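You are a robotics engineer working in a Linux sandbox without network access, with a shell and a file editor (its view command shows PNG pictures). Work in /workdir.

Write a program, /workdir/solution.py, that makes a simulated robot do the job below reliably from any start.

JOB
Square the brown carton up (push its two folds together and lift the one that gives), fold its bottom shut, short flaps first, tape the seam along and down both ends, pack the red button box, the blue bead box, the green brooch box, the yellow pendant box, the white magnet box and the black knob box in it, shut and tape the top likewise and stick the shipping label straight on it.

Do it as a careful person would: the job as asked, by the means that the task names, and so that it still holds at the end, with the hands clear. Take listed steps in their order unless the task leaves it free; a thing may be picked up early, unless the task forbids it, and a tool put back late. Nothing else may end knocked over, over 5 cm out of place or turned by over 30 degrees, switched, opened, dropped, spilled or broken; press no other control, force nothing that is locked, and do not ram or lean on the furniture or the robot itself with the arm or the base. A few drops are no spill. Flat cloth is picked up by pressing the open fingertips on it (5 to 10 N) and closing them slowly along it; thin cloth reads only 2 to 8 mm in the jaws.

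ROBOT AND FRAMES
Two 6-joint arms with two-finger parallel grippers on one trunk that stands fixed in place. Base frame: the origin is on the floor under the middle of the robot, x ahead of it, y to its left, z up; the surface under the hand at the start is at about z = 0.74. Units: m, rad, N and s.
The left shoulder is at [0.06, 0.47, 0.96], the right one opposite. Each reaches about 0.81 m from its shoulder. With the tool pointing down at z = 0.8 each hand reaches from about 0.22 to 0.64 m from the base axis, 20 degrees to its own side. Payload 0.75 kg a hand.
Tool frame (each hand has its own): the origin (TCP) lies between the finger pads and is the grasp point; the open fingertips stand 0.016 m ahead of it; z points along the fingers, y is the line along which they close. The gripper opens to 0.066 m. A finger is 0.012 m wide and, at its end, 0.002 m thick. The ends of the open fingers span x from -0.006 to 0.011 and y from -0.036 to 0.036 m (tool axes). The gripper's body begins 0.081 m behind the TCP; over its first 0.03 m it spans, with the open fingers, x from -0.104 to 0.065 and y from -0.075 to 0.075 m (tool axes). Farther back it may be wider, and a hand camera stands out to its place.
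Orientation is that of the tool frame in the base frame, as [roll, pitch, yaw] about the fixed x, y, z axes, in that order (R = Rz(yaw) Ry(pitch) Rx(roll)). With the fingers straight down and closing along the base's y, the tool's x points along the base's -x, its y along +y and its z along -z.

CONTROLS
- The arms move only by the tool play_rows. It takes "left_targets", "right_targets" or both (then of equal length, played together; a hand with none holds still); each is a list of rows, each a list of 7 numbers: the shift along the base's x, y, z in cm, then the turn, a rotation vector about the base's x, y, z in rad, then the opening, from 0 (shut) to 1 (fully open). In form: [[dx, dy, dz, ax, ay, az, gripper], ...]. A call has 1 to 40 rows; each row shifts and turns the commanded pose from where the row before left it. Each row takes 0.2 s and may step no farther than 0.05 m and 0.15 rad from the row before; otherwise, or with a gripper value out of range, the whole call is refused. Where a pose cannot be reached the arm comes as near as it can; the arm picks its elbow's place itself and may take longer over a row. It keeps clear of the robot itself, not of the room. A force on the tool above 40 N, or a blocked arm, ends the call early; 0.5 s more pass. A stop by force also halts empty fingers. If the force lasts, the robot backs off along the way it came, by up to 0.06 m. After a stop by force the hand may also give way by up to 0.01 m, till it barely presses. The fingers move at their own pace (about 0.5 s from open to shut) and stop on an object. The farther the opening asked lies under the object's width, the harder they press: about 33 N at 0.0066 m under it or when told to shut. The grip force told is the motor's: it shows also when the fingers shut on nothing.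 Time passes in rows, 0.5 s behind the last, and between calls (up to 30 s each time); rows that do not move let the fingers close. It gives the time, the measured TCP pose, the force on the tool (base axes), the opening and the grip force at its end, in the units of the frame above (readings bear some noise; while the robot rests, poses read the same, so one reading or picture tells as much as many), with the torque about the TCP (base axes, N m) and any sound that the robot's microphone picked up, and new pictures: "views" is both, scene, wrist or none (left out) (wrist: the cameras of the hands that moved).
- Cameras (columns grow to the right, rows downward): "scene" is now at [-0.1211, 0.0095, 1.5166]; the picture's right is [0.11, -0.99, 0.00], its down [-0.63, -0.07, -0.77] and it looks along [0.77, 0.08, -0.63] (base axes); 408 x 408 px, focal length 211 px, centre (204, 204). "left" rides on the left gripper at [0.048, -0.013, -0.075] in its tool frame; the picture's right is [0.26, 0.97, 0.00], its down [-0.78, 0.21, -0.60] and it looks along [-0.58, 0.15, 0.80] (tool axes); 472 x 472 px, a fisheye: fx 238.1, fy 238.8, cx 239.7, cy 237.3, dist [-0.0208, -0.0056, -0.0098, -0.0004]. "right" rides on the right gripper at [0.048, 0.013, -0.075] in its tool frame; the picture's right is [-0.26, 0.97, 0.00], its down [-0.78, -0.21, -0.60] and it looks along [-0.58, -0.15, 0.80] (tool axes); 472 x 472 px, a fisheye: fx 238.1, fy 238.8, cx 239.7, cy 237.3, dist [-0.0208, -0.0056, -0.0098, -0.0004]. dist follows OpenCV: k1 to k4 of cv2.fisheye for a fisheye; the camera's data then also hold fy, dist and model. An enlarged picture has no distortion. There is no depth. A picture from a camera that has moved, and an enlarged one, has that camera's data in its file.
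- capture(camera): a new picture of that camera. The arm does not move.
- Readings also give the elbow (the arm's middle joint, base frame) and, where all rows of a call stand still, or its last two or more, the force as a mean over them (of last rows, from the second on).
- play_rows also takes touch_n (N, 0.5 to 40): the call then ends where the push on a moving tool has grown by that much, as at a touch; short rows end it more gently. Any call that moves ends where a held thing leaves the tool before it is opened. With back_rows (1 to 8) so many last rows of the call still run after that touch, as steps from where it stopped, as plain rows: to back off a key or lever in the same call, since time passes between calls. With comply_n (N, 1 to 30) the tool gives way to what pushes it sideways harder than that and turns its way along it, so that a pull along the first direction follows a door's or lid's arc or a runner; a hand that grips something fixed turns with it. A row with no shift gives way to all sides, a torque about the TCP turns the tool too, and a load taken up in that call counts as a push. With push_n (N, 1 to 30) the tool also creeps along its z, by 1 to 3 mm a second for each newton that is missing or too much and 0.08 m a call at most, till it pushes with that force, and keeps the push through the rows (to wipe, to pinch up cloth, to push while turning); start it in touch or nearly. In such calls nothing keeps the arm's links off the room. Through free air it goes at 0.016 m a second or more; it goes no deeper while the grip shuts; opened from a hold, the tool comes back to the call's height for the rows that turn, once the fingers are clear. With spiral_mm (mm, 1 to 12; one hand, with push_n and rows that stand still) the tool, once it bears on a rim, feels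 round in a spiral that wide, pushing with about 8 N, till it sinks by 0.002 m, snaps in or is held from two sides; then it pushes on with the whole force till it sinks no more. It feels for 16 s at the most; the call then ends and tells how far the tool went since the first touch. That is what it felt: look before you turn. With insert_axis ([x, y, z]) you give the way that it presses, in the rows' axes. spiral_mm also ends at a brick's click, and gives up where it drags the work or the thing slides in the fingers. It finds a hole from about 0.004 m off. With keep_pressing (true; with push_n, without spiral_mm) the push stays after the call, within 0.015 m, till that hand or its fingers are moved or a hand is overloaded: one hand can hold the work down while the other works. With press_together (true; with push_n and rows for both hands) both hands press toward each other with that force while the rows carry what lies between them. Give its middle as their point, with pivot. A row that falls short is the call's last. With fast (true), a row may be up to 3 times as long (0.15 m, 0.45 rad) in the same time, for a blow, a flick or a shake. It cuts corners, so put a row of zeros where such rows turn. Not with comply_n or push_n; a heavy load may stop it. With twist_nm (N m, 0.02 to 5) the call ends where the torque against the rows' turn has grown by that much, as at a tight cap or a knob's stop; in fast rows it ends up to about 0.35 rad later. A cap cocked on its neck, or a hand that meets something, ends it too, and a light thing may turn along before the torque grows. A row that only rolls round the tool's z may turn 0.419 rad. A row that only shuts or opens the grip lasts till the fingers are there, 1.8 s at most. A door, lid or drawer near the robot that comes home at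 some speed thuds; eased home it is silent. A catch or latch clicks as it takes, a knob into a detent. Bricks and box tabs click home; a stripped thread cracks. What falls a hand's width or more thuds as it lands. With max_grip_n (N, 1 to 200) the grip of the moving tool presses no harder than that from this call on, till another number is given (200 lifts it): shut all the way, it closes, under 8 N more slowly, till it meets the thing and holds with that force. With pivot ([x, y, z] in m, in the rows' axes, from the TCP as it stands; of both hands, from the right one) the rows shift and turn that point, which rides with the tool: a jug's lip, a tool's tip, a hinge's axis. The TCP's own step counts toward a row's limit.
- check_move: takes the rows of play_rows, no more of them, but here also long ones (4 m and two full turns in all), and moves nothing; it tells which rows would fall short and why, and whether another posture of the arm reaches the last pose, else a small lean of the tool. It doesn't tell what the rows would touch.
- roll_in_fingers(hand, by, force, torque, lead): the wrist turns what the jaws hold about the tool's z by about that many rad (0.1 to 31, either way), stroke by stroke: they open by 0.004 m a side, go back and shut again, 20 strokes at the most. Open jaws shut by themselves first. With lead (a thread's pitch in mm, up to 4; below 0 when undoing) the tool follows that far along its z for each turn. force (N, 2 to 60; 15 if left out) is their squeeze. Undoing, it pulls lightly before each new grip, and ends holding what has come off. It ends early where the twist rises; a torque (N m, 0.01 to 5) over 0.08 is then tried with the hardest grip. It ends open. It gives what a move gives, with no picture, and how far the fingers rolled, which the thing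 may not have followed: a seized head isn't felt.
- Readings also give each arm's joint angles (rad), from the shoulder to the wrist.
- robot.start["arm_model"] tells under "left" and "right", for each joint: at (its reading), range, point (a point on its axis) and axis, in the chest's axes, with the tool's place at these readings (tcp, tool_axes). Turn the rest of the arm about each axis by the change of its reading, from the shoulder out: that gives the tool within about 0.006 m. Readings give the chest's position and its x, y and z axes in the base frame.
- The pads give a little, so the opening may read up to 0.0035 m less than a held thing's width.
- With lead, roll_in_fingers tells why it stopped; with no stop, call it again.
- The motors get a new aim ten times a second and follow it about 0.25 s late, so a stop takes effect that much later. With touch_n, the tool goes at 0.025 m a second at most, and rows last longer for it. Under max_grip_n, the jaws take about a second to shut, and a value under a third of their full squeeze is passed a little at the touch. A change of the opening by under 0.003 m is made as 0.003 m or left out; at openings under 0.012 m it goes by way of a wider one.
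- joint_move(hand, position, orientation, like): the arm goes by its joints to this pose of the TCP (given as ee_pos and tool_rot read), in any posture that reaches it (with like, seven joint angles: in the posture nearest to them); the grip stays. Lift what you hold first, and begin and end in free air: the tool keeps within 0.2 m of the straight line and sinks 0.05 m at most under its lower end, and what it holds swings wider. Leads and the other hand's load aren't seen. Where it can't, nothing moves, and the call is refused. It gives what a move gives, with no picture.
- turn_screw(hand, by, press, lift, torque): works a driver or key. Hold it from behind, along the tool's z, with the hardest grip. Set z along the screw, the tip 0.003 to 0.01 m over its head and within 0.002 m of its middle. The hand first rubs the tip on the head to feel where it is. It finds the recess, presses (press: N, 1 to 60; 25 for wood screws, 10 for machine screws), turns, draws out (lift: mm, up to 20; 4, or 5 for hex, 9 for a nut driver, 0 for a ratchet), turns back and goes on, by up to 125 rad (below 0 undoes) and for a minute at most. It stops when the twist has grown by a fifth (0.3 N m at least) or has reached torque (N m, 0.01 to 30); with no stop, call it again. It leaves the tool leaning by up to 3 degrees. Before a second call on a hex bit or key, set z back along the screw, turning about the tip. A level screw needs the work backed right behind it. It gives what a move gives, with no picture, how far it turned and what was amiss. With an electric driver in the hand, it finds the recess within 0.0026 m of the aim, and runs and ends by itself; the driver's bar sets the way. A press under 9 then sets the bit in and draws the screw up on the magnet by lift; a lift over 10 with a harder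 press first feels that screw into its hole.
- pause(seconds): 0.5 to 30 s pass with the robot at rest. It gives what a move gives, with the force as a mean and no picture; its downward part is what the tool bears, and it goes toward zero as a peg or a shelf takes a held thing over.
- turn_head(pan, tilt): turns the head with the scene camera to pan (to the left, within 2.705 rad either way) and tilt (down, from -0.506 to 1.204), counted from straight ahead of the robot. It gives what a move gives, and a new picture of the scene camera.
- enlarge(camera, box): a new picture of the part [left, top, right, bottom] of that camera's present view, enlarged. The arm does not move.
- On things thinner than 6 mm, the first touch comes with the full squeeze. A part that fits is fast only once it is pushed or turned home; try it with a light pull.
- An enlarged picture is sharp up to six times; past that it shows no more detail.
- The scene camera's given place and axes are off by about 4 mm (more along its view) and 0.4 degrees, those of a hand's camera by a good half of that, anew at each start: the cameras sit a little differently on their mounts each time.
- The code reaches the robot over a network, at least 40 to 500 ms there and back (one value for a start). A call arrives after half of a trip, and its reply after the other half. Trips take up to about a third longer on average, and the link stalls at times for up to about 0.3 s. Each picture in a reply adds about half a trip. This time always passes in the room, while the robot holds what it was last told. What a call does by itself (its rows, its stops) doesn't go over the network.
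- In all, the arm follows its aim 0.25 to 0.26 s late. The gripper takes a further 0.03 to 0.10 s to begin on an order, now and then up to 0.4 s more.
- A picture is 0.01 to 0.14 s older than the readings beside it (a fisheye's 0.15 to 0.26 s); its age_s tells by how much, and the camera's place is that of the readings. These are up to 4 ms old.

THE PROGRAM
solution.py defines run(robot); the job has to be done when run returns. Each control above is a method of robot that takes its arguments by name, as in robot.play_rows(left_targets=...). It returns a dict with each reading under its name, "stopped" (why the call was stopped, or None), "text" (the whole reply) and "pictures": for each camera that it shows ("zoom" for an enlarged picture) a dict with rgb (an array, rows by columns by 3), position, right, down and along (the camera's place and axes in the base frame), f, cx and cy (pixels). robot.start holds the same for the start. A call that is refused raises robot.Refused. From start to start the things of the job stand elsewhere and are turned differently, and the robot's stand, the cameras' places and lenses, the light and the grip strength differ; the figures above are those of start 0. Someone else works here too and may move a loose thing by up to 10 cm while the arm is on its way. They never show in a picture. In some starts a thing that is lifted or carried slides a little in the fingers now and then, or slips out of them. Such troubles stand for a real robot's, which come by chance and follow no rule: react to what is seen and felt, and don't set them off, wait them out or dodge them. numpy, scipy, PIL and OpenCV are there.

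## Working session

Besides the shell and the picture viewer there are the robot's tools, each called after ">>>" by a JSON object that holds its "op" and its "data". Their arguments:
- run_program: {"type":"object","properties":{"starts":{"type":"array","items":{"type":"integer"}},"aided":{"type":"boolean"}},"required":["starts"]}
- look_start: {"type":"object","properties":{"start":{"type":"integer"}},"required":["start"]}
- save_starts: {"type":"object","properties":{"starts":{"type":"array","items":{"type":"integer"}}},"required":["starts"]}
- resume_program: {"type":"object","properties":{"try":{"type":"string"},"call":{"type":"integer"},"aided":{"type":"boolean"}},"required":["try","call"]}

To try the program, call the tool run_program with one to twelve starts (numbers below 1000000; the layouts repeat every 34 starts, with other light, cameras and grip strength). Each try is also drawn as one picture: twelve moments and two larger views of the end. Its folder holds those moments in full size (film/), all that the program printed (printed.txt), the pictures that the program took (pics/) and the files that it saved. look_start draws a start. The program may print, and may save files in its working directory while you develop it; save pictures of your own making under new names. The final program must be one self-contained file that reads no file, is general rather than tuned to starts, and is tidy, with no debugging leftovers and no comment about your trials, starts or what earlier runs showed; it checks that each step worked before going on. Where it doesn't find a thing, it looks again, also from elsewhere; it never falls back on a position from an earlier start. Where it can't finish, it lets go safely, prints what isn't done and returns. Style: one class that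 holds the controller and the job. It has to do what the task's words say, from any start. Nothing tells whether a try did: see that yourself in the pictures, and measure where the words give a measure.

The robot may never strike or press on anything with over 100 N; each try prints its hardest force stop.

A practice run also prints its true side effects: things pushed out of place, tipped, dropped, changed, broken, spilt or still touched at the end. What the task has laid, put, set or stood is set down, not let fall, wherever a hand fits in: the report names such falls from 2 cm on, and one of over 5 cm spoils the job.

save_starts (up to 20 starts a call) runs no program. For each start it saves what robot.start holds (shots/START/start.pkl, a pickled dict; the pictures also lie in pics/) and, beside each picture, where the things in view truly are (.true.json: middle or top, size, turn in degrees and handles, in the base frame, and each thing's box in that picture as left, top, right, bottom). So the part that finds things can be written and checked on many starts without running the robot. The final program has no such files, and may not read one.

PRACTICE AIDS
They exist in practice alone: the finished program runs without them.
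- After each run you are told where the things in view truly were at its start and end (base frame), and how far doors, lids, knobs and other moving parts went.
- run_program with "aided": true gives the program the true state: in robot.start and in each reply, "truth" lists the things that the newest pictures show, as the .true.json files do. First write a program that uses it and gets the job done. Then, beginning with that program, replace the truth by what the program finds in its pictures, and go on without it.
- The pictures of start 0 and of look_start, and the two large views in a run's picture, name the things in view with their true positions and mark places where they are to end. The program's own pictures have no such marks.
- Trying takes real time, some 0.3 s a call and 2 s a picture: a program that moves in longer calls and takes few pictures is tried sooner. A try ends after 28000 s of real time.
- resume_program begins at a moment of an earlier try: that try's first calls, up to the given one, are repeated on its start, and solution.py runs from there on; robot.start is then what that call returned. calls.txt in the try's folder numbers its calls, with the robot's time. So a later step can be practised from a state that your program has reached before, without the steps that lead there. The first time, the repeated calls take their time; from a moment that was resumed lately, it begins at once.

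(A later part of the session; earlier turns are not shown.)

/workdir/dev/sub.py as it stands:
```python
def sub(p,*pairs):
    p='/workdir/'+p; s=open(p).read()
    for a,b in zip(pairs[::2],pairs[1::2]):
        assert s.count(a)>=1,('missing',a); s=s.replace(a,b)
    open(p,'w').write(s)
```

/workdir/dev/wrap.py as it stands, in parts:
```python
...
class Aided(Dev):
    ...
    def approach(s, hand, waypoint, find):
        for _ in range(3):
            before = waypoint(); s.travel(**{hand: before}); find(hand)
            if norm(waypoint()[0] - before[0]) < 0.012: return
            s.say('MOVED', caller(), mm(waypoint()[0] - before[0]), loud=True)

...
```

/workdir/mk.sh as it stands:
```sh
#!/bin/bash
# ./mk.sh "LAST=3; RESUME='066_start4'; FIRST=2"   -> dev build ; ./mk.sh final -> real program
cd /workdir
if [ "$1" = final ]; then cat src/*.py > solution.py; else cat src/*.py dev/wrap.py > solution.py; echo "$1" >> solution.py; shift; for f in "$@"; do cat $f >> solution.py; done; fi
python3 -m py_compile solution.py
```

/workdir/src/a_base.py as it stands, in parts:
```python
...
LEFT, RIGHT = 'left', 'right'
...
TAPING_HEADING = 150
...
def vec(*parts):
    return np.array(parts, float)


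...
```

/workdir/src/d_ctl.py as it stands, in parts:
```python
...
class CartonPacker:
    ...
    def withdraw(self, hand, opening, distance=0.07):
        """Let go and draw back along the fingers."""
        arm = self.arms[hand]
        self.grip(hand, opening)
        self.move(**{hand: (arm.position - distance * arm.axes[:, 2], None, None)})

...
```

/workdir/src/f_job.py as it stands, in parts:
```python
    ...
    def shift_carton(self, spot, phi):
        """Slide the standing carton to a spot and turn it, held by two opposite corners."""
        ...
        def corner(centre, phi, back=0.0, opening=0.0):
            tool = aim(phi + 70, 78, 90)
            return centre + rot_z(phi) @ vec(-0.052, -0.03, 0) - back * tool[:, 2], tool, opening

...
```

```bash
cd /workdir && sed -n 1,290p src/f_job.py
```

```text
    # ------------------------------------------------------------ squaring the carton up

    def approach_carton(self, waypoints):
        """Travel to waypoints(), which go by the carton's place, again if it is moved meanwhile."""
        for _ in range(3):
            self.travel(*waypoints())
            before = self.carton
            self.find_carton()
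            if norm(self.carton.centre - before.centre) < 0.012 and abs(self.carton.phi - before.phi) < 6:
                return
        raise RuntimeError('the carton does not stay put')

    def slide_flat(self, goal):
        """Drag the flat carton under the fingertips till it lies square to the robot at a goal."""
        def fingers(t, height):
            phi = self.carton.phi + t * (90 - self.carton.phi)
            middle = self.carton.centre + t * (goal - self.carton.centre) + (TABLE + height) * UP
            return [tip_corner(middle + 0.11 * s * level_axes(phi)[0], aim(phi + 90 + 90 * s, 20)) for s in (1, -1)]

        self.approach_carton(lambda: fingers(0, 0.08))
        self.arrive(*fingers(0, 0.04))
        self.push_both([fingers(t, 0.004) for t in np.linspace(0, 1, 5)], step=0.008)
        self.move(*fingers(1, 0.08))
        self.find_carton(centre=goal, phi=90, slack=0.04)

    def on_folds(self, theta, squeeze, start, goal, lift=0.0):
        """Waypoints that hold the two folds with the carton opened to an angle.

        It rocks on its lower edge so that the push stays level, and slides from a start to a goal."""
        t = np.clip((theta - 15) / 60, 0, 1)
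        phi = start.phi + t * (90 - start.phi)
        u = level_axes(phi)[0]
        edge = ((1 - t) * (start.centre + WIDTH / 2 * cos(start.theta) * u) + t * goal - LENGTH / 2 * u
                + (TABLE + CARD + lift) * UP)
        rock = max(0, theta - 60) / 2
        left = edge + LENGTH * (cos(rock) * u + sin(rock) * UP) - (1 - t) * CARD * UP
        right = edge + WIDTH * (sin(theta - rock) * UP - cos(theta - rock) * u)
        inward, lean = squeeze / 2 * unit(right - left), 15 + min(theta, 90) / 3
        return (tip_corner(left + inward, aim(phi + 180, min(lean, 25 + rock))),
                tip_corner(right - inward, aim(phi, lean)))

    def crack_open(self, goal, aim_off):
        """Push the folds together and lift the right one; tells whether the carton gave."""
        def fingers(squeeze, lift=0.0):
            left, right = self.on_folds(self.carton.theta, squeeze, self.carton, goal, lift)
            return left, (right[0] + aim_off * UP, *right[1:])

        self.approach_carton(lambda: fingers(-0.03, 0.07))
        start = self.carton
        self.arrive(*fingers(-0.03, 0.012))
        for squeeze in (-0.026, -0.014, -0.008, -0.003):
            self.move(*fingers(squeeze), step=0.006, touching=(LEFT,))
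        self.push(*fingers(0.014), step=0.004)
        for more, squeeze in ((8, 0.026), (18, 0.032), (28, 0.034), (36, 0.034)):
            self.push(*self.on_folds(start.theta + more, squeeze, start, goal), step=0.008)
            corners = [position + axes @ vec(-0.006, 0, 0.016) for position, axes in map(self.pose, SIDE)]
            span = norm(corners[0] - corners[1])
            if span < LENGTH + WIDTH - 0.012:
                theta = np.degrees(np.arccos((span ** 2 - LENGTH ** 2 - WIDTH ** 2) / (2 * LENGTH * WIDTH)))
                self.find_carton(centre=sum(corners) / 2 * vec(1, 1, 0), theta=theta, slack=0.04, theta_slack=90)
                if self.carton.theta > 20:
                    return True
                break
        else:
            self.push(*fingers(0.01))
        self.move_both([fingers(-0.03, 0.02), fingers(-0.03, 0.07)])
        return False

    def overbend(self, start, goal):
        """Bend the creases well past square, so that the carton springs back to about square."""
        onward = [(theta, 0.022) for theta in np.linspace(max(45, self.carton.theta), 133, 8)]
        self.push_both([self.on_folds(*stage, start, goal) for stage in onward])
        self.reading = self.robot.pause(seconds=15)
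        self.push_both([self.on_folds(theta, 0.012, start, goal) for theta in (120, 105, 90)])
        self.move_both([self.on_folds(90, -0.08, start, goal, 0.015), self.on_folds(90, -0.1, start, goal, 0.08)])
        self.carton = changed(self.carton, centre=goal, phi=90, theta=75)

    def plan_spots(self):
        """Choose where to work between the two boards; returns the place for the flat carton."""
        left = min(box.centre[1] for box in self.boxes.values()) - 0.055
        right = self.gun.centre[1] + 0.067
        self.spot = vec(np.clip(self.gun.centre[0] - 0.09, 0.385, 0.41), np.clip(0.02, right + 0.143, left - 0.143), 0)
        self.packing_spot = vec(0.365, min(0.05, left - 0.125), 0)
        return vec(0.445, (left + right) / 2, 0)

    def square_up(self):
        flat_place = self.plan_spots()
        goal = vec(0.455, np.clip(0.02, flat_place[1] - 0.04, flat_place[1] + 0.02), 0)
        aims = [0.0, 0.0015, -0.0015, 0.003, -0.003] * 2
        for _ in range(14):
            start = self.carton
            if start.theta > 62:
                return
            if start.theta < 10 and (norm(start.centre - flat_place) > 0.015 or abs(start.phi - 90) > 5):
                self.slide_flat(flat_place)
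            elif aims:
                if self.crack_open(goal, aims.pop(0)):
                    self.overbend(start, goal)
                self.step_aside(LEFT, RIGHT)
                self.find_carton(slack=0.04, theta_slack=90)
        raise RuntimeError('the carton does not open')

    def stand_up(self):
        """Stand the carton bottom up by its upper flap, which the right hand keeps hold of."""
        def flap_grip(back=0.0, lift=0.0):
            centre, axes, _ = carton_blocks(self.carton)[4 + FAR_FLAP]
            tool = rot_z(self.carton.phi - 90) @ rot_y(-90) @ aim(90, 30)
            return centre + axes @ vec(-0.04, 0.008, 0) - back * tool[:, 2] + lift * UP, tool, 0.6

        self.approach_carton(lambda: (None, flap_grip(0.07, 0.03)))
        self.arrive(right=flap_grip(0.055))
        self.arrive(right=flap_grip())
        self.pinch_card(RIGHT)
        carton, (grip, tool, _) = self.carton, flap_grip()
        lever = grip - carton.centre - (TABLE + CARD + WIDTH / 2 * sin(carton.theta)) * UP

        def raised(t, lift):
            swing = rot_y(90 * t) @ rot_z(t * (90 - carton.phi))
            height = TABLE + WIDTH / 2 * cos(90 * t) + (FLAP + HEIGHT / 2) * sin(90 * t) + lift
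            return carton.centre + t * (self.spot - carton.centre) + height * UP + swing @ lever, swing @ tool, 0

        self.move(right=[raised(t, 0.025 * min(1, 3 * t)) for t in np.arange(1, 7) / 6], step=0.015)
        self.push(right=raised(1, 0.002), step=0.008)
        self.find_carton(stance=INVERTED, centre=self.spot, phi=90, slack=0.03, theta_slack=12)

    # ------------------------------------------------------------ shutting an end

    def pinch_card(self, hand):
        self.grip(hand, 0)
        if not 0.001 < self.width(hand) < 0.012:
            raise RuntimeError(f'the {hand} hand missed the flap')

    def on_flap(self, flap, angle, radius, off, aside=0.0):
        """The point at a radius from a flap's hinge and `off` its outer face, were it folded in by an angle."""
        u, v = level_axes(self.carton.phi)
        out, along = ((-v, u), (u, v), (v, u), (-u, v))[flap]
        hinge = (self.carton.centre + ((LENGTH if flap % 2 else WIDTH) - CARD) / 2 * out
                 + (RIM[self.carton.stance] - flap % 2 * CARD) * UP)
        return (hinge + aside * along + radius * (cos(angle) * UP - sin(angle) * out)
                + (CARD + off) * (cos(angle) * out + sin(angle) * UP))

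    def crease_left_flap(self):
        """With the far flap held, bend the left flap far in; that also pushes the carton square."""
        u, v = level_axes(self.carton.phi)
        skew = max(0, WIDTH * cos(self.carton.theta))
        far_wall = carton_blocks(self.carton)[FAR_FLAP][0] * vec(1, 1, 0)
        self.carton = changed(self.carton, centre=far_wall - (WIDTH + CARD) / 2 * v, theta=90)

        def fingers(angle, radius=0.05, off=0.0):
            tool = aim(self.carton.phi + 180, np.interp(angle, (60, 120), (45, 30)))
            return tip(self.on_flap(LEFT_FLAP, angle, radius, off, 0.005), tool, 1)

        self.travel(left=fingers(0, 0.12, 0.035 + skew))
        self.arrive(left=fingers(0, 0.055, 0.025 + skew))
        self.push(left=[fingers(angle) for angle in np.linspace(0, 128, 10)])
        self.move(left=[fingers(angle, 0.055, 0.01) for angle in (105, 75, 45)] + [fingers(10, 0.12, 0.03)])
        self.find_carton(flaps=[self.carton.flaps[NEAR_FLAP], 60, 0, 0], theta_slack=10, flap_slack=25)
        if self.carton.flaps[LEFT_FLAP] < 40:
            raise RuntimeError('the left flap does not fold')

    def fold_flaps(self):
        """With the far flap held, fold the short flaps down and lay the far flap over them.

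        The left hand grips the near flap so deep that its inner finger holds the left flap down,
        and leans it over both short flaps while the right hand goes from the right to the far flap."""
        self.crease_left_flap()
        phi, rest = self.carton.phi, min(0, self.carton.flaps[NEAR_FLAP])
        u, v = level_axes(phi)
        hinge = self.on_flap(NEAR_FLAP, 0, 0, -CARD)
        grip, tool, _ = tip(hinge + 0.066 * u - 0.002 * v, aim(phi + 180, 45), 0)
        edge = grip + FLAP * (cos(rest) * UP + sin(rest) * v)
        self.arrive(left=(edge + 0.035 * UP + 0.03 * u, tool, 0.6))
        self.push(left=[(edge - 0.018 * UP + 0.02 * u, None, 0.6), (grip + 0.05 * UP + 0.015 * u, None, 0.5),
                        (grip + 0.025 * UP, None, 0.45), (grip, None, 0.45)])
        self.pinch_card(LEFT)
        self.withdraw(RIGHT, 0.6)

        def near(angle):
            swing = turned(np.radians(angle) * u)
            return hinge + swing @ (grip - hinge), swing @ tool, 0

        def right(angle, radius, off=0.0):
            return tip(self.on_flap(RIGHT_FLAP, angle, radius, off + 0.003, 0.015), aim(phi, 45), 0.4)

        def far(angle, radius, off=0.0):
            flare = FLAP * sin(max(0, -angle))
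            return tip(self.on_flap(FAR_FLAP, max(0, angle), radius, off + flare + 0.004, -0.03), aim(phi, 45), 0)

        self.travel(right=right(0, 0.12, 0.04))
        self.arrive(right=right(0, 0.055, 0.025))
        self.push(right=[right(angle, 0.055 - angle / 7000) for angle in range(0, 106, 15)])
        self.push(left=[near(angle) for angle in (10, 20, 30, 40, 50)])
        self.move(right=[right(60, 0.05, 0.02), right(20, 0.09, 0.04)], step=0.015)
        behind = far(rest, 0.055, 0.022)
        self.arrive(right=[(behind[0] + lift * UP - back * u, *behind[1:])
                           for lift, back in ((0.065, 0.09), (0.045, 0.03), (0, 0))])
        self.push(right=[far(angle, 0.055 - max(angle, 0) / 9000) for angle in np.linspace(rest, 100, 10)])
        self.move(right=[far(angle, 0.05, 0.005) for angle in (75, 45, 25)] + [far(15, 0.1, 0.03)])
        self.push(left=[near(angle) for angle in (40, 30, 20)])
        self.grip(LEFT, 0.4)
        self.move(left=(near(20)[0] + turned(np.radians(20) * u) @ (0.1 * UP + 0.04 * u), None, None))
        self.carton = changed(self.carton, flaps=[20, 85, 40, 85])
        self.step_aside(LEFT, RIGHT)
        self.find_carton(flap_slack=50)
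        if self.carton.flaps[FAR_FLAP] < 25:
            raise RuntimeError('the far flap does not stay over the short flaps')

    def shift_carton(self, spot, phi):
        """Slide the standing carton to a spot and turn it, held by two opposite corners."""
        def fingers(t, off, lift=0.0):
            carton = self.carton
            heading = carton.phi + t * (phi - carton.phi)
            u, v = level_axes(heading)
            middle = carton.centre + t * (spot - carton.centre) + (RIM[carton.stance] - 0.032 + lift) * UP
            corner = (LENGTH / 2 + lift) * u + WIDTH / 2 * v + (off - 0.033) * unit(u + v)
            return [tip(middle + s * corner, aim(heading + 45 + 90 * s, 25), 1) for s in (1, -1)]

        for _ in range(3):
            if norm(self.carton.centre - spot) < 0.015 and abs(self.carton.phi - phi) < 5:
                return
            self.approach_carton(lambda: fingers(0, 0.04, 0.04))
            self.arrive(*fingers(0, 0.03))
            self.push_both([fingers(t, -0.004) for t in np.linspace(0, 1, 8)])
            self.move_both([fingers(1, 0.035), fingers(1, 0.04, 0.04)])
            self.carton = changed(self.carton, centre=spot, phi=phi)
            self.step_aside(LEFT, RIGHT)
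            self.find_carton()
        raise RuntimeError('the carton does not go to its place')

    def crease_long_flaps(self):
        def fingers(angle, radius, off=0.0):
            phi = self.carton.phi
            return (tip(self.on_flap(FAR_FLAP, angle, radius, off, 0.005), aim(phi + 135, 47), 0),
                    tip(self.on_flap(NEAR_FLAP, angle, radius, off, -0.005), aim(phi - 55, 45), 0))

        self.approach_carton(lambda: fingers(10, 0.11, 0.04))
        self.arrive(*fingers(10, 0.055, 0.02))
        self.push_both([fingers(angle, 0.055 - angle / 6400) for angle in range(15, 91, 15)]
                       + [fingers(90, 0.041, -0.008)], hold=10)
        self.move_both([fingers(75, 0.045), fingers(55, 0.05), fingers(35, 0.06, 0.02), fingers(20, 0.09, 0.05)],
                       step=0.015)
        self.carton = changed(self.carton, flaps=[47, 87, 47, 87])
        self.step_aside(LEFT, RIGHT)
        self.find_carton(flap_slack=35)
        if min(self.carton.flaps[NEAR_FLAP], self.carton.flaps[FAR_FLAP]) < 36:
            raise RuntimeError('the long flaps do not fold')

    # ------------------------------------------------------------ taping

    def holding_gun(self, origin, axes):
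        """Waypoint that puts the held gun at a place."""
        tool = axes @ self.held_gun.axes.T
        return origin - tool @ self.held_gun.origin, tool, 0

    def fetch_gun(self):
        def handle(back):
            grip = self.gun.centre + rot_z(self.gun.phi) @ GUN_GRIP
            tool = max((aim(self.gun.phi, lean, 180) for lean in (32, 28, 20)),
                       key=lambda axes: min(0.4, self.ease_at(RIGHT, grip, axes)))
            return grip - back * tool[:, 2], tool, 0.7

        self.approach(RIGHT, lambda: handle(0.07), self.find_gun)
        self.arrive(right=handle(0.05))
        self.arrive(right=handle(0), step=0.012)
        self.grip(RIGHT, 0)
        if abs(self.width(RIGHT) - 0.022) > 0.004:
            raise RuntimeError('the hand missed the handle of the tape gun')
        position, tool = self.pose(RIGHT)
        self.note_held_gun(SimpleNamespace(origin=(self.gun.centre - position) @ tool,
                                           axes=tool.T @ rot_z(self.gun.phi)))
        self.travel(right=[(position + 0.09 * UP, tool, 0), *self.gun_swing()])

    def gun_swing(self):
        """Waypoints on which the gun turns between lying level and hanging nose down."""
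        y = min(self.gun.centre[1], self.spot[1] - 0.25)
        return (vec(0.46, y, 1.0), aim(45, 45, -80), 0), (vec(0.48, y + 0.05, 1.12), aim(55, 65), 0)

    def note_held_gun(self, held):
        arm, self.held_gun = self.arms[RIGHT], held
        arm.laden, arm.load = bool(held), gun_blocks(held.origin, held.axes) if held else []

    def return_gun(self):
        def home(lift):
            return self.holding_gun(self.gun.centre + lift * UP, rot_z(self.gun.phi) @ rot_y(-3))

        self.travel(right=[*self.gun_swing()[::-1], home(0.09), home(0.02)])
        self.push(right=home(0.002))
        self.note_held_gun(None)
        self.withdraw(RIGHT, 0.7, 0.1)
```

```bash
cd /workdir && sed -n 290,540p src/f_job.py; cat dev/wrap.py dev/mock2.py
```

```text
    def roller_at(self, along, height, tilt, aside=0.0):
        """Waypoint that puts the gun's roller over the seam, with the nose down and tilted back."""
        u, v = level_axes(self.carton.phi)
        nose = -cos(tilt) * UP - sin(tilt) * u
        axes = np.c_[nose, np.cross(-v, nose), -v]
        return self.holding_gun(self.on_top(along, aside, height) - axes @ GUN_ROLLER, axes)

    def roller_place(self):
        """Where the roller is: along the seam, beside it and over the carton's top."""
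        position, tool = self.pose(RIGHT)
        roller = position + tool @ (self.held_gun.origin + self.held_gun.axes @ GUN_ROLLER)
        return (roller - self.on_top(0, 0, 0)) @ np.c_[(*level_axes(self.carton.phi), UP)]

    def on_top(self, along, aside, height):
        u, v = level_axes(self.carton.phi)
        return self.carton.centre + along * u + aside * v + (RIM[self.carton.stance] + 0.003 + height) * UP

    def hold_top(self, along, aside, heading, lean):
        tool = aim(self.carton.phi + heading, lean)
        self.travel(left=tip(self.on_top(along, aside, 0.08), tool, 1))
        self.arrive(left=tip(self.on_top(along, aside, 0.06), tool, 1))
        self.push(left=tip(self.on_top(along, aside, -0.011), tool, 1), step=0.008)

    def let_go_of_top(self):
        self.move(left=[(self.arms[LEFT].position + 0.05 * UP, None, None),
                        tip(self.on_top(0.02, 0.15, 0.09), aim(self.carton.phi + 120, 35), 1)])

    def lay_tape(self):
        """Roll one strip up the far end, along the seam and down the near end, and tear it off."""
        def roll(*places):
            self.heard = ''
            self.push(right=[self.roller_at(*place) for place in places], step=0.006, turn=0.06)
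            return 'rip' in self.heard

        self.approach_carton(lambda: (None, self.roller_at(-0.15, 0.03, -8, -0.07)))
        self.find_held_gun()
        self.hold_top(0.07, 0, 180, 30)
        self.carton = changed(self.carton, flaps=[90] * 4)
        self.arrive(right=self.roller_at(-0.138, -0.045, -8))
        roll((-0.088, -0.045, -8))
        started = roll((-0.088, -0.004, -8), (-0.09, 0.022, -8))
        self.move(right=self.roller_at(-0.097, 0.018, -8))
        roll((-0.097, -0.018, -10, -0.005), (-0.01, -0.018, -12, -0.005))
        self.let_go_of_top()
        roll((0.05, -0.018, -12, -0.005), (0.096, -0.018, -5, -0.005))
        self.move(right=[self.roller_at(0.098, 0.018, -5)] + [self.roller_at(0.105, 0.018, t) for t in (15, 35, 55)])
        self.find_held_gun()
        self.find_carton()
        self.hold_top(-0.025, 0.01, 120, 35)
        self.arrive(right=[self.roller_at(0.128, 0.015, 55), self.roller_at(0.128, -0.016, 55)], step=0.008)
        roll((0.1, -0.02, 55), (0.088, -0.026, 55))
        ended = roll((0.088, -0.05, 55)) and self.roller_place()[2] < -0.028
        self.move(right=[self.roller_at(*place) for place in ((0.125, -0.045, 55), (0.16, -0.02, 50), (0.17, 0.04, 30),
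                                                              (0.05, 0.1, 0, -0.14))], step=0.015)
        self.let_go_of_top()
        self.travel(right=self.gun_swing()[1])
        self.find_carton(flap_slack=45)
        if not (started and ended and self.tape_is_on()):
            raise RuntimeError('the tape does not cover the seam and both ends')

    # ------------------------------------------------------------ turning the carton over

    def roll_over(self, spot, depth, height, overhang, hold_at):
        """Lift the carton by its end walls and tip it a quarter turn toward the robot, onto a spot.

        Depth and height include the open flaps, which put its middle `overhang` behind that of the walls.
        The hands turn only till the carton tips on by itself."""
        def fingers(angle, off, lift=0.0):
            t = min(1, angle / 70)
            facing = rot_z((self.carton.phi - 90) * (1 - t))
            start = self.carton.centre + overhang * level_axes(self.carton.phi)[1]
            behind = t * (depth * cos(max(angle, 70)) + height * (1 - sin(max(angle, 70)))) / 2
            middle = (start + t * (spot - start)
                      + vec(behind, 0, TABLE + (depth * sin(angle) + height * cos(angle)) / 2 + lift))
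            return [tip(middle + facing @ rot_y(-angle) @ vec(hold_at[0], s * (0.11 + off), hold_at[1]),
                        facing @ rot_y(45 - min(angle, 55)) @ aim(-90 * s, 35, -90 * s), 0) for s in (1, -1)]

        self.approach_carton(lambda: fingers(0, 0.05, 0.04))
        self.arrive(*fingers(0, 0.02))
        self.push(*fingers(0, -0.008), step=0.008, hold=1)
        self.push_both([fingers(angle, -0.008, 0.015) for angle in (0, 15, 30, 45, 60)])
        self.push_both([fingers(70, -0.008, 0.003), fingers(80, -0.008), fingers(90, -0.008, -0.003)], step=0.008)
        self.move_both([fingers(90, 0.025), fingers(90, 0.06, 0.06)])

    def lay_on_side(self):
        self.shift_carton(self.spot, 90)
        self.roll_over(self.spot, WIDTH, HEIGHT + FLAP + CARD, 0, (0.03, 0.026))
        self.find_carton(stance=LYING, centre=self.spot - vec(FLAP / 2, 0, 0), phi=90, slack=0.04)

    def set_upright(self):
        self.roll_over(self.packing_spot, HEIGHT + FLAP + CARD, WIDTH, FLAP / 2, (-0.004, 0.045))
        self.find_carton(stance=UPRIGHT, centre=self.packing_spot, phi=90, flaps=[0] * 4, slack=0.04)

    # ------------------------------------------------------------ packing

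    def spread_flaps(self):
        """Bend the long flaps outward to make room for the hand."""
        def fingers(angle, radius, off=0.0):
            return [tip(self.on_flap(flap, -angle, radius, -2 * CARD - off), aim(self.carton.phi + heading, 30), 0)
                    for flap, heading in ((FAR_FLAP, 180), (NEAR_FLAP, 0))]

        self.shift_carton(self.packing_spot, 90)
        self.approach_carton(lambda: fingers(0, 0.12, 0.018))
        self.arrive(*fingers(0, 0.055, 0.018))
        self.push_both([fingers(angle, 0.055 - angle / 9000) for angle in np.linspace(0, 85, 7)])
        self.move_both([fingers(60, 0.05), fingers(34, 0.05, 0.005), fingers(20, 0.05, 0.02), fingers(0, 0.12, 0.018)])
        self.carton = changed(self.carton, flaps=[-33, 0, -33, 0])
        self.step_aside(LEFT, RIGHT)
        self.find_carton(flap_slack=35)
        if max(self.carton.flaps[NEAR_FLAP], self.carton.flaps[FAR_FLAP]) > -20:
            raise RuntimeError('the long flaps do not stay spread')

    def pick_box(self, name, heading):
        """Grip a box with the fingers leaning as near a heading as its neighbours allow, and lift it."""
        def over(lift):
            box = self.boxes[name]
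            others = [part for part in self.obstacles() if part[0] is not box.centre]
            grips = [(box.centre + 0.011 * UP, aim(heading + wrap(box.phi - heading, 90) + quarter, 20))
                     for quarter in (0, -90, 90)]
            position, tool = max(grips, key=lambda grip: min(
                self.ease_at(LEFT, *grip), clearance(skin(placed(hand_blocks(1), *grip)), others) / 0.006))
            return position + lift * UP, tool, 1

        self.approach(LEFT, lambda: over(0.07), lambda hand=None: self.find_box(name, hand))
        self.arrive(left=over(0.035))
        self.move(left=over(0), step=0.012)
        self.grip(LEFT, 0, force=15)
        self.check_box_held(name)
        position, tool = self.pose(LEFT)
        self.arms[LEFT].load = placed(box_blocks(self.boxes.pop(name)), -position @ tool, tool.T)
        self.move(left=(position + 0.12 * UP, None, None))
        self.check_box_held(name)

    def check_box_held(self, name):
        if abs(self.width(LEFT) - 0.051) > 0.005:
            raise RuntimeError(f'the {name} is not in the hand')

    def pack_box(self, name):
        """Set a box on the carton's floor; in the end places it leans so that the hand clears the short flap."""
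        index = BOXES.index(name)
        column, row = (1, -1, 0)[index % 3], 1 if index < 3 else -1

        def slot(rise, high=False):
            u, v = level_axes(self.carton.phi)
            leaning = turned(np.radians((11 if high else 22) * column) * v)
            heading = self.carton.phi - 180 + 90 * row
            place = (self.carton.centre + 0.056 * column * u + (0.036 - 0.003 * (rise > 0)) * row * v
                     + (TABLE + 0.038 + 0.0077 * abs(column)) * UP)
            return place + rise * (UP - 0.16 * column * u), leaning @ aim(heading, 5 if high and row < 0 else 20), None

        self.pick_box(name, 45 * row - 45)
        self.approach_carton(lambda: (slot(0.175, high=True), None))
        self.arrive(left=slot(0.08))
        self.push(left=slot(0))
        self.check_box_held(name)
        short = self.pose(LEFT)[0][2] - slot(0)[0][2]
        self.grip(LEFT, 0.88)
        self.arms[LEFT].load = []
        self.move(left=[slot(0.06), slot(0.175, high=True)], step=0.02)
        if short > 0.02:
            raise RuntimeError(f"the {name} did not reach the carton's floor")

    def straighten_flaps(self):
        """Bring both long flaps upright; the right hand keeps hold of the far one."""
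        def fingers(spread, height, opening):
            u, v = level_axes(self.carton.phi)
            return [(self.carton.centre + s * (0.015 + height / 2) * u + (RIM[self.carton.stance] + height) * UP
                     - s * (WIDTH / 2 - 0.052 * spread * sin(self.carton.flaps[flap])) * v,
                     aim(self.carton.phi + 90 + 90 * s, 30), opening) for s, flap in ((1, NEAR_FLAP), (-1, FAR_FLAP))]

        self.approach_carton(lambda: fingers(1, 0.13, 0.85))
        self.arrive(*fingers(1, 0.1, 0.85))
        self.push_both([fingers(1, 0.053, 0.85), fingers(0.55, 0.051, 0.4), fingers(0, 0.05, 0)], step=0.01)
        self.pinch_card(RIGHT)
        self.grip(LEFT, 0.7)
        self.move(left=fingers(0.2, 0.13, 0.7)[0])
        self.find_carton(flaps=[-13, 0, 0, 0], flap_slack=15)

    # ------------------------------------------------------------ labelling

    def stick_label(self):
        """Pinch the label by a free corner, lay it lengthwise on the top, far end first, and dab it on."""
        def corner(centre, phi, back=0.0, opening=0.0):
            tool = aim(phi + 70, 78, 90)
            return centre + rot_z(phi) @ vec(-0.052, -0.03, 0) - back * tool[:, 2], tool, opening

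        def over_carton(along, height):
            return corner(self.on_top(along, -0.026, height), self.carton.phi - 180)

        def dab(along, aside, height):
            return tip(self.on_top(along, aside - 0.026, height), aim(self.carton.phi + 120, 30), 0)

        self.shift_carton(self.spot, TAPING_HEADING)
        self.approach(RIGHT, lambda: corner(self.label.centre + 0.01 * UP, self.label.phi, 0.07, 0.3), self.find_label)
        centre, phi = self.label.centre, self.label.phi
        self.arrive(right=corner(centre, phi, 0.04, 0.3))
        self.arrive(right=corner(centre, phi, 0, 0.3), step=0.01)
        self.grip(RIGHT, 0)
        self.move(right=[corner(centre + rot_z(phi) @ pull, phi) for pull in (vec(-0.04, 0, 0.012), vec(-0.07, 0, 0.07))],
                  step=0.01)
        self.move(right=corner(centre + vec(-0.04, 0, 0.17), phi))
        self.approach_carton(lambda: (None, over_carton(-0.01, 0.13)))
        self.arrive(right=over_carton(-0.01, 0.07))
        self.move(right=[over_carton(-0.008, 0.04), over_carton(0, 0.008)], step=0.006)
        self.travel(left=dab(-0.02, 0, 0.05))
        self.push(left=dab(-0.02, 0, -0.008), step=0.008)
        self.withdraw(RIGHT, 0.2, 0.045)
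        self.move(right=(self.arms[RIGHT].position + 0.08 * UP, None, None))
        self.step_aside(RIGHT)
        self.move(left=dab(-0.02, 0, 0.02))
        for along, aside in ((0.015, 0), (0.042, 0.022), (0.042, -0.022), (-0.042, -0.022), (-0.042, 0.022)):
            self.push(left=[dab(along, aside, height) for height in (0.02, -0.008, -0.008, 0.02)], step=0.01)
        self.step_aside(LEFT)
        self.check_label()

    # ------------------------------------------------------------ the job

    def attempt(self, action, *arguments, tries=3):
        for tries_left in reversed(range(tries)):
            try:
                return action(*arguments)
            except RuntimeError:
                if not tries_left:
                    raise
                self.recover()

    def shut_end(self):
        self.shift_carton(self.spot, TAPING_HEADING)
        self.crease_long_flaps()

    def steps(self):
        """Each part of the job with its actions."""
        taping = [self.fetch_gun, self.lay_tape, self.return_gun]
        return [('find the things', [self.calibrate, self.survey]),
                ('square the carton up', [self.square_up]),
                ('fold the bottom shut', [self.stand_up, self.fold_flaps, self.shut_end]),
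                ('tape the bottom', taping),
                ('turn the carton over', [self.lay_on_side, self.set_upright, self.spread_flaps]),
                *[(f'pack the {name}', [lambda name=name: self.pack_box(name)]) for name in BOXES],
                ('fold the top shut', [self.straighten_flaps, self.fold_flaps, self.shut_end]),
                ('tape the top', taping),
                ('stick the label on', [self.stick_label])]



# ================================================================ dev wrapper
import os, pickle, sys, time, faulthandler, traceback
np.set_printoptions(precision=3, suppress=True, linewidth=160)
MOCK = os.getcwd().startswith('/tmp/mock')
def mm(a): return np.round(np.asarray(a) * 1000).astype(int)
def caller():
    f = sys._getframe(2); skip = ('play', 'move', 'push', 'move_both', 'push_both', 'arrive', 'travel', 'grip', 'withdraw', 'roll', '<lambda>', 'approach_carton', 'approach', 'find_carton', 'note')
    first = f.f_code.co_name
    while f.f_code.co_name in skip: first = f.f_code.co_name; f = f.f_back
    return f'{f.f_code.co_name}:{f.f_lineno}/{first}'


class Dev(CartonPacker):
    def __init__(s, robot):
        s.T = {}; s.data = []; s.ims = []; s.log = open('log.txt', 'w'); s.stance = LYING
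        class Spy:
            Refused = robot.Refused; start = robot.start
            def __getattr__(_, n):
                def call(**k):
                    r = getattr(robot, n)(**k)
                    for t in r.get('truth') or []:
                        if r.get('pictures'): s.T[t['name'].replace('brown carton ', '')] = {**t, 't': s.reading['time_s']}
                    return r
                return call
        super().__init__(Spy())

    def say(s, *a, loud=False):
        line = f"t{s.reading['time_s']:.0f} " + ' '.join(map(str, a)); print(line, file=s.log, flush=True)
        if loud: print(line)

    def play(s, paths, touching=(), **k):
        goal = {h: forward(s.arms[h], p[-1][0]) for h, p in paths.items()}
        try: super().play(paths, touching, **k)
        finally:
            r = s.reading; o = [caller()]
            for h in paths:
                p, R = s.pose(h); o.append(f"{h[0]}{mm(p)} e{mm(p - goal[h][0])} F{np.round(r[h + '_ft_force']).astype(int)}" + (f" w{s.width(h) * 1000:.1f}" if s.arms[h].opening < .99 else ''))
            if s.held_gun and RIGHT in paths and s.carton.stance != LYING: o.append(f'roller{mm(s.roller_place())} q5 {s.joints(RIGHT)[4]:.2f}')
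            o += [l[:70] for l in r['text'].split('\n') if 'heard' in l]
            s.say(*o)
            if r['stopped']: s.say('STOP', o[0], r['stopped'][:150], loud=True)

    def true_carton(s, c):
        if MOCK or 'brown carton' not in s.T: return c
        T = s.T; t = T['brown carton']; z = t['centre'][2]
        newest = max((T[n] for n in ('left wall', 'back wall', 'right wall') if n in T), key=lambda x: x['t'])
        theta = 180 - newest['now'] if 'back' in newest['name'] else newest['now']
        stance = LYING if t['tilt'] < 60 else INVERTED if z > .83 else UPRIGHT
        phi = c.phi + wrap(t['yaw'] - c.phi, 180); u, v = level_axes(phi); F = vec(*t['centre'][:2], 0)
        centre = F - .075 * cos(theta) * u + {LYING: 0, INVERTED: 1, UPRIGHT: -1}[stance] * (.002 + .075 * sin(theta)) * v
        names = ('back top', 'left top', 'front top', 'right top') if stance == UPRIGHT else ('front bottom', 'left bottom', 'back bottom', 'right bottom')
        return SimpleNamespace(stance=stance, centre=centre, phi=phi, theta=180 - theta if stance == UPRIGHT else theta, flaps=[T.get(n + ' flap', {'now': 0})['now'] for n in names], tilt=t['tilt'], age=s.reading['time_s'] - t['t'])

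    def true_thing(s, name, period):
        t = s.T[name]; return SimpleNamespace(centre=np.array(t['centre']), phi=wrap(t['yaw'] + (90 if 'label' in name else 0), period), tilt=t['tilt'])

    def true_held(s):
        t = s.T['red tape gun']; p, R = s.pose(RIGHT); a = (np.array(t['centre']) - p) @ R; d = a - (np.array(t['handles'][0]) - p) @ R
        beta = np.degrees(np.arctan2(d[2], d[0])); return SimpleNamespace(origin=a, axes=rot_y(-beta) @ np.diag([1., -1, -1]), beta=beta, twist=np.degrees(np.arcsin(d[1] / norm(d))) + 10.25)

    def note(s, kind, views, prior, truth, **more):
        if MOCK: return
        body = {h: arm_blocks(a, s.joints(h), s.width(h) / .066, a.load) for h, a in s.arms.items()}
        s.data.append(dict(kind=kind, tag=caller(), t=s.reading['time_s'], prior=prior, truth=truth, body=body, poses={h: s.pose(h) for h in SIDE}, boxes=dict(s.boxes), carton=s.carton,
                           views=[changed(v, rgb=cv2.imencode('.jpg', v.rgb, [cv2.IMWRITE_JPEG_QUALITY, 98, cv2.IMWRITE_JPEG_SAMPLING_FACTOR, cv2.IMWRITE_JPEG_SAMPLING_FACTOR_444])[1]) for v in views], **more))

    @staticmethod
    def show(c): return f"{c.stance[:3]} {mm(c.centre[:2])} phi{c.phi:.0f} th{c.theta:.0f} f{np.round(c.flaps).astype(int)}" + (f' tilt{c.tilt} age{c.age:.0f}' if hasattr(c, 'tilt') else '')

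    def state(s): return {k: v for k, v in vars(s).items() if k not in ('robot', 'reading', 'data', 'ims', 'log')}


class Aided(Dev):
    def find_carton(s, slack=0.02, theta_slack=0, flap_slack=0, **expected):
        prior = changed(s.carton, **expected); v = s.scene_view(prior.centre + .82 * UP, .25); s.carton = s.true_carton(prior)
        s.note('carton', [v], prior, s.carton, slack=(slack, theta_slack, flap_slack)); s.say('  LOOK', caller(), s.show(s.carton), 'off', mm(s.carton.centre - prior.centre)[:2])
        if s.carton.stance != prior.stance: raise RuntimeError('stance ' + s.show(s.carton))

    def survey(s):
        vs = [s.scene_view(vec(0.46, y, TABLE), 0.2) for y in (0.5, .3, -0.25, -0.45)]
        s.boxes = {n: s.true_thing(n, 90) for n in BOXES}; s.label = s.true_thing('shipping label', 180)
        if 'red tape gun' not in s.T: s.hand_view(RIGHT)
        s.gun = s.true_thing('red tape gun', 360) if 'red tape gun' in s.T else changed(s.label, centre=s.label.centre + rot_z(s.label.phi) @ vec(.004, .146, -.046))
        s.note('survey', vs, None, dict(s.boxes, gun=s.gun, label=s.label))
        s.carton = SimpleNamespace(stance=LYING, centre=vec(.44, .02, 0), phi=90, theta=2, flaps=[0] * 4)
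        if MOCK: s.carton = s.robot.start['carton']
        s.find_carton(slack=.15)

    def approach(s, hand, waypoint, find):
        for _ in range(3):
            before = waypoint(); s.travel(**{hand: before}); find(hand)
            if norm(waypoint()[0] - before[0]) < 0.012: return
            s.say('MOVED', caller(), mm(waypoint()[0] - before[0]), loud=True)

    def thing(s, name, prior, period, hand):
        vs = [s.scene_view(prior.centre, .18)] + ([s.hand_view(hand)] if hand else []); t = s.true_thing(name, period) if name in s.T else prior
        s.note(name, vs, prior, t); s.say('  LOOK', name, mm(t.centre), f'{t.phi:.0f}', 'off', mm(t.centre - prior.centre)); return t
    def find_box(s, name, hand=None): s.boxes[name] = s.thing(name, s.boxes[name], 90, hand)
    def find_gun(s, hand=None): s.gun = s.thing('red tape gun', s.gun, 360, hand)
    def find_label(s, hand=None): s.label = s.thing('shipping label', s.label, 180, hand)
    def find_held_gun(s):
        if MOCK: return
        p, R = s.pose(RIGHT); vs = [s.scene_view(p + R @ s.held_gun.origin, .19), s.hand_view(RIGHT)]; t = s.true_held()
        s.note('held', vs, s.held_gun, t); s.say('  HELD', mm(t.origin), f'beta {t.beta:.1f} twist {t.twist:.1f} was', mm(s.held_gun.origin)); s.note_held_gun(t)
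    def tape_is_on(s):
        s.note('tape', [s.scene_view(s.on_top(0, 0, -.02), .16)], s.carton, s.carton); return MOCK or min(s.carton.flaps[::2]) > 85
    def check_label(s):
        s.find_carton(); v = s.scene_view(s.on_top(0, 0, -.02), .16); t = s.true_thing('shipping label', 180); s.note('stuck', [v], s.carton, t)
        s.say('LABEL', mm((t.centre - s.on_top(0, 0, 0)) @ np.c_[(*level_axes(s.carton.phi), UP)]), wrap(t.phi - s.carton.phi, 180), t.tilt, loud=True)


def run(robot):
    faulthandler.dump_traceback_later(LIMIT, exit=True, file=open('hang.txt', 'w'))
    s = globals()[CLASS](robot); t0 = time.time(); k = 0
    if RESUME: vars(s).update(pickle.load(open(f'/workdir/runs/{RESUME}/state{FIRST}.pkl', 'rb')))
    try:
        for k, action in list(enumerate(a for _, actions in s.steps() for a in actions))[FIRST:LAST]:
            pickle.dump(s.state(), open(f'state{k}.pkl', 'wb')); s.say('==', k, action.__name__, f'real {time.time() - t0:.0f}')
            s.attempt(action, tries=TRIES)
        pickle.dump(s.state(), open(f'state{k + 1}.pkl', 'wb')); s.say('END', s.show(s.true_carton(s.carton)), f'real {time.time() - t0:.0f}', loud=True)
    except Exception as e:
        s.say('FAILED', k, repr(e)[:200], [f'{f.name}:{f.lineno}' for f in traceback.extract_tb(e.__traceback__)][2:6], s.carton and s.show(s.true_carton(s.carton)), loud=True)
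        if MOCK: print('FAILED', k, repr(e)[:200], [f'{f.name}:{f.lineno}' for f in traceback.extract_tb(e.__traceback__)][2:], file=sys.stderr)
        elif s.carton: s.note('fail', [s.scene_view(s.carton.centre + .85 * UP, .3)], None, None)
    finally:
        faulthandler.cancel_dump_traceback_later(); pickle.dump(s.data, open('data.pkl', 'wb'))


LIMIT, CLASS, RESUME, FIRST, LAST, TRIES = 3000, 'Aided', None, 0, 99, 1
"""dry run: python3 dev/mock2.py START...  (perfect tracking; warns of near collisions, singular wrists, long reach)"""
import sys,os,io,contextlib,pickle,json,numpy as np
from scipy.spatial.transform import Rotation as Rot
os.makedirs(f'/tmp/mock{os.getpid()}',exist_ok=True); os.chdir(f'/tmp/mock{os.getpid()}')
sys.path.insert(0,'/workdir'); import solution as S
from solution import *
class Robot:
    class Refused(Exception): pass
    def __init__(s,start):
        st=pickle.load(open(f'/workdir/shots/{start}/start.pkl','rb')); s.pics=st['pictures']
        s.truth=[t for c in ('scene','left','right') for t in json.load(open(f'/workdir/shots/{start}/pics/000_{c}.true.json'))['things']]
        s.q={h:np.array(st[h+'_joint angles'])[[0,1,3,4,5,6]] for h in SIDE}; s.w={h:.066 for h in SIDE}; s.t=0; s.n=0; s.pic=0
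        s.arm={h:SimpleNamespace(side=k,shoulder=vec(.06,.47*k,.96)) for h,k in SIDE.items()}; s.start=s.reply()
        t=[t for t in s.truth if 'inside' in t['name']][0]; u,v=level_axes(t['yaw']+180)
        s.start['carton']=SimpleNamespace(stance=LYING,centre=vec(*t['top'][:2],0)+.042*v-.075*u,phi=t['yaw']+180,theta=2,flaps=[0]*4)
    def reply(s):
        s.n+=1; r={'stopped':None,'text':'heard: rip','time_s':s.t,'truth':s.truth,'pictures':{**s.pics,'zoom':s.pics['scene']}}
        for h in SIDE:
            p,R=forward(s.arm[h],s.q[h]); r.update({h+'_ee_pos':p,h+'_tool_rot':Rot.from_matrix(R).as_euler('xyz'),h+'_ft_force':np.zeros(3),h+'_grip_width':s.w[h],h+'_grasp_force':0.,h+'_joint angles':np.insert(s.q[h],2,0)})
        return r
    def __getattr__(s,n):
        s.pic+=n in('enlarge','capture'); return lambda **k: s.reply()
W={}
def warn(kind,tag,val,start):
    k=(tag,kind); W.setdefault(k,{}); W[k][start]=min(val,W[k].get(start,9))
class Mocked(Aided):
    def calibrate(s):
        S.adjust_errors=lambda *a:(np.zeros(36),np.full(16,99)); super().calibrate()
    def play(s,paths,touching=(),**k):
        tag=S.caller(); n=max(map(len,paths.values())); things=s.obstacles(); nc=len(things)
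        c=s.carton; s.carton=None; things=s.obstacles(); s.carton=c
        for i in range(n):
            for h,p in paths.items():
                q,g=p[i]; step=np.abs(q-R.q[h]).max(); R.q[h]=q; R.w[h]=g*.066 if g else .051 if 'box' in tag else .022 if 'gun' in tag or h==RIGHT and s.held_gun else .003
                if q[4]<.25: warn('q5 '+h,tag,q[4],START)
                if step>.7: warn('-jstep '+h,tag,-step,START)
                m=np.minimum(q-JOINT_LOW,JOINT_HIGH-q)
                if m.min()<.08: warn(f'limit{m.argmin()} '+h,tag,m.min(),START)
                d=norm(linkage(s.arms[h],q)[3]-s.arms[h].shoulder)
                if d>.582: warn('-reach '+h,tag,-d,START)
            if i%2 and i<n-1: continue
            B={h:arm_blocks(s.arms[h],R.q[h],R.w[h]/.066,s.arms[h].load) for h in SIDE}
            g=clearance(skin(B[LEFT]),B[RIGHT])
            if g<.015: warn('arms',tag,g,START)
            for h in paths:
                body=skin(B[h][:5]+B[h][-1:]); g=clearance(body,things)
                if g<.012: warn('things '+h,tag,g,START)
                if c and 'travel' in tag or 'aside' in tag or 'approach' in tag:
                    g=clearance(skin(B[h]),s.obstacles())
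                    if g<.01: warn('travel '+h,tag,g,START)
        R.t+=.6+.2*n; CartonPacker.play(s,paths,touching,**k)
S.Mocked=Mocked; S.CLASS='Mocked'
for START in sys.argv[1:]:
    R=Robot(START)
    with contextlib.redirect_stdout(io.StringIO()): run(R)
    print(START,round(R.t),'s',R.n,'calls',R.pic,'pics',end='; ')
print()
for k,v in W.items(): print(*k,' '.join(f'{a}:{b:.3f}' for a,b in sorted(v.items(),key=lambda x:x[1])[:5]),f'({len(v)})')
```

```bash
cd /workdir && cat dev/sub.py lv.sh && python3 - <<'E'
import sys; sys.path.insert(0,'dev')
from sub import sub
sub('src/f_job.py', """        self.shift_carton(self.spot, TAPING_HEADING)
        self.approach(RIGHT, lambda: corner(""", """        self.shift_carton(vec(0.415, *self.spot[1:]), TAPING_HEADING)
        self.approach(RIGHT, lambda: corner(""", "self.withdraw(RIGHT, 0.2, 0.045)", "self.withdraw(RIGHT, 0.2, 0.04)")
E
./mk.sh "LAST=6"
```

```text
def sub(p,*pairs):
    p='/workdir/'+p; s=open(p).read()
    for a,b in zip(pairs[::2],pairs[1::2]):
        assert s.count(a)>=1,('missing',a); s=s.replace(a,b)
    open(p,'w').write(s)
#!/bin/bash
cd /workdir; d=$(ls -dt runs/* | head -1); if [ -f $d/${1:-sheet}.png ]; then cp $d/${1:-sheet}.png v.png; else python3 -c "
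import cv2; cv2.imwrite('v.png',cv2.imread('$d/film.png')[600:,120:520])"; echo nosheet; fi; date +%T
```

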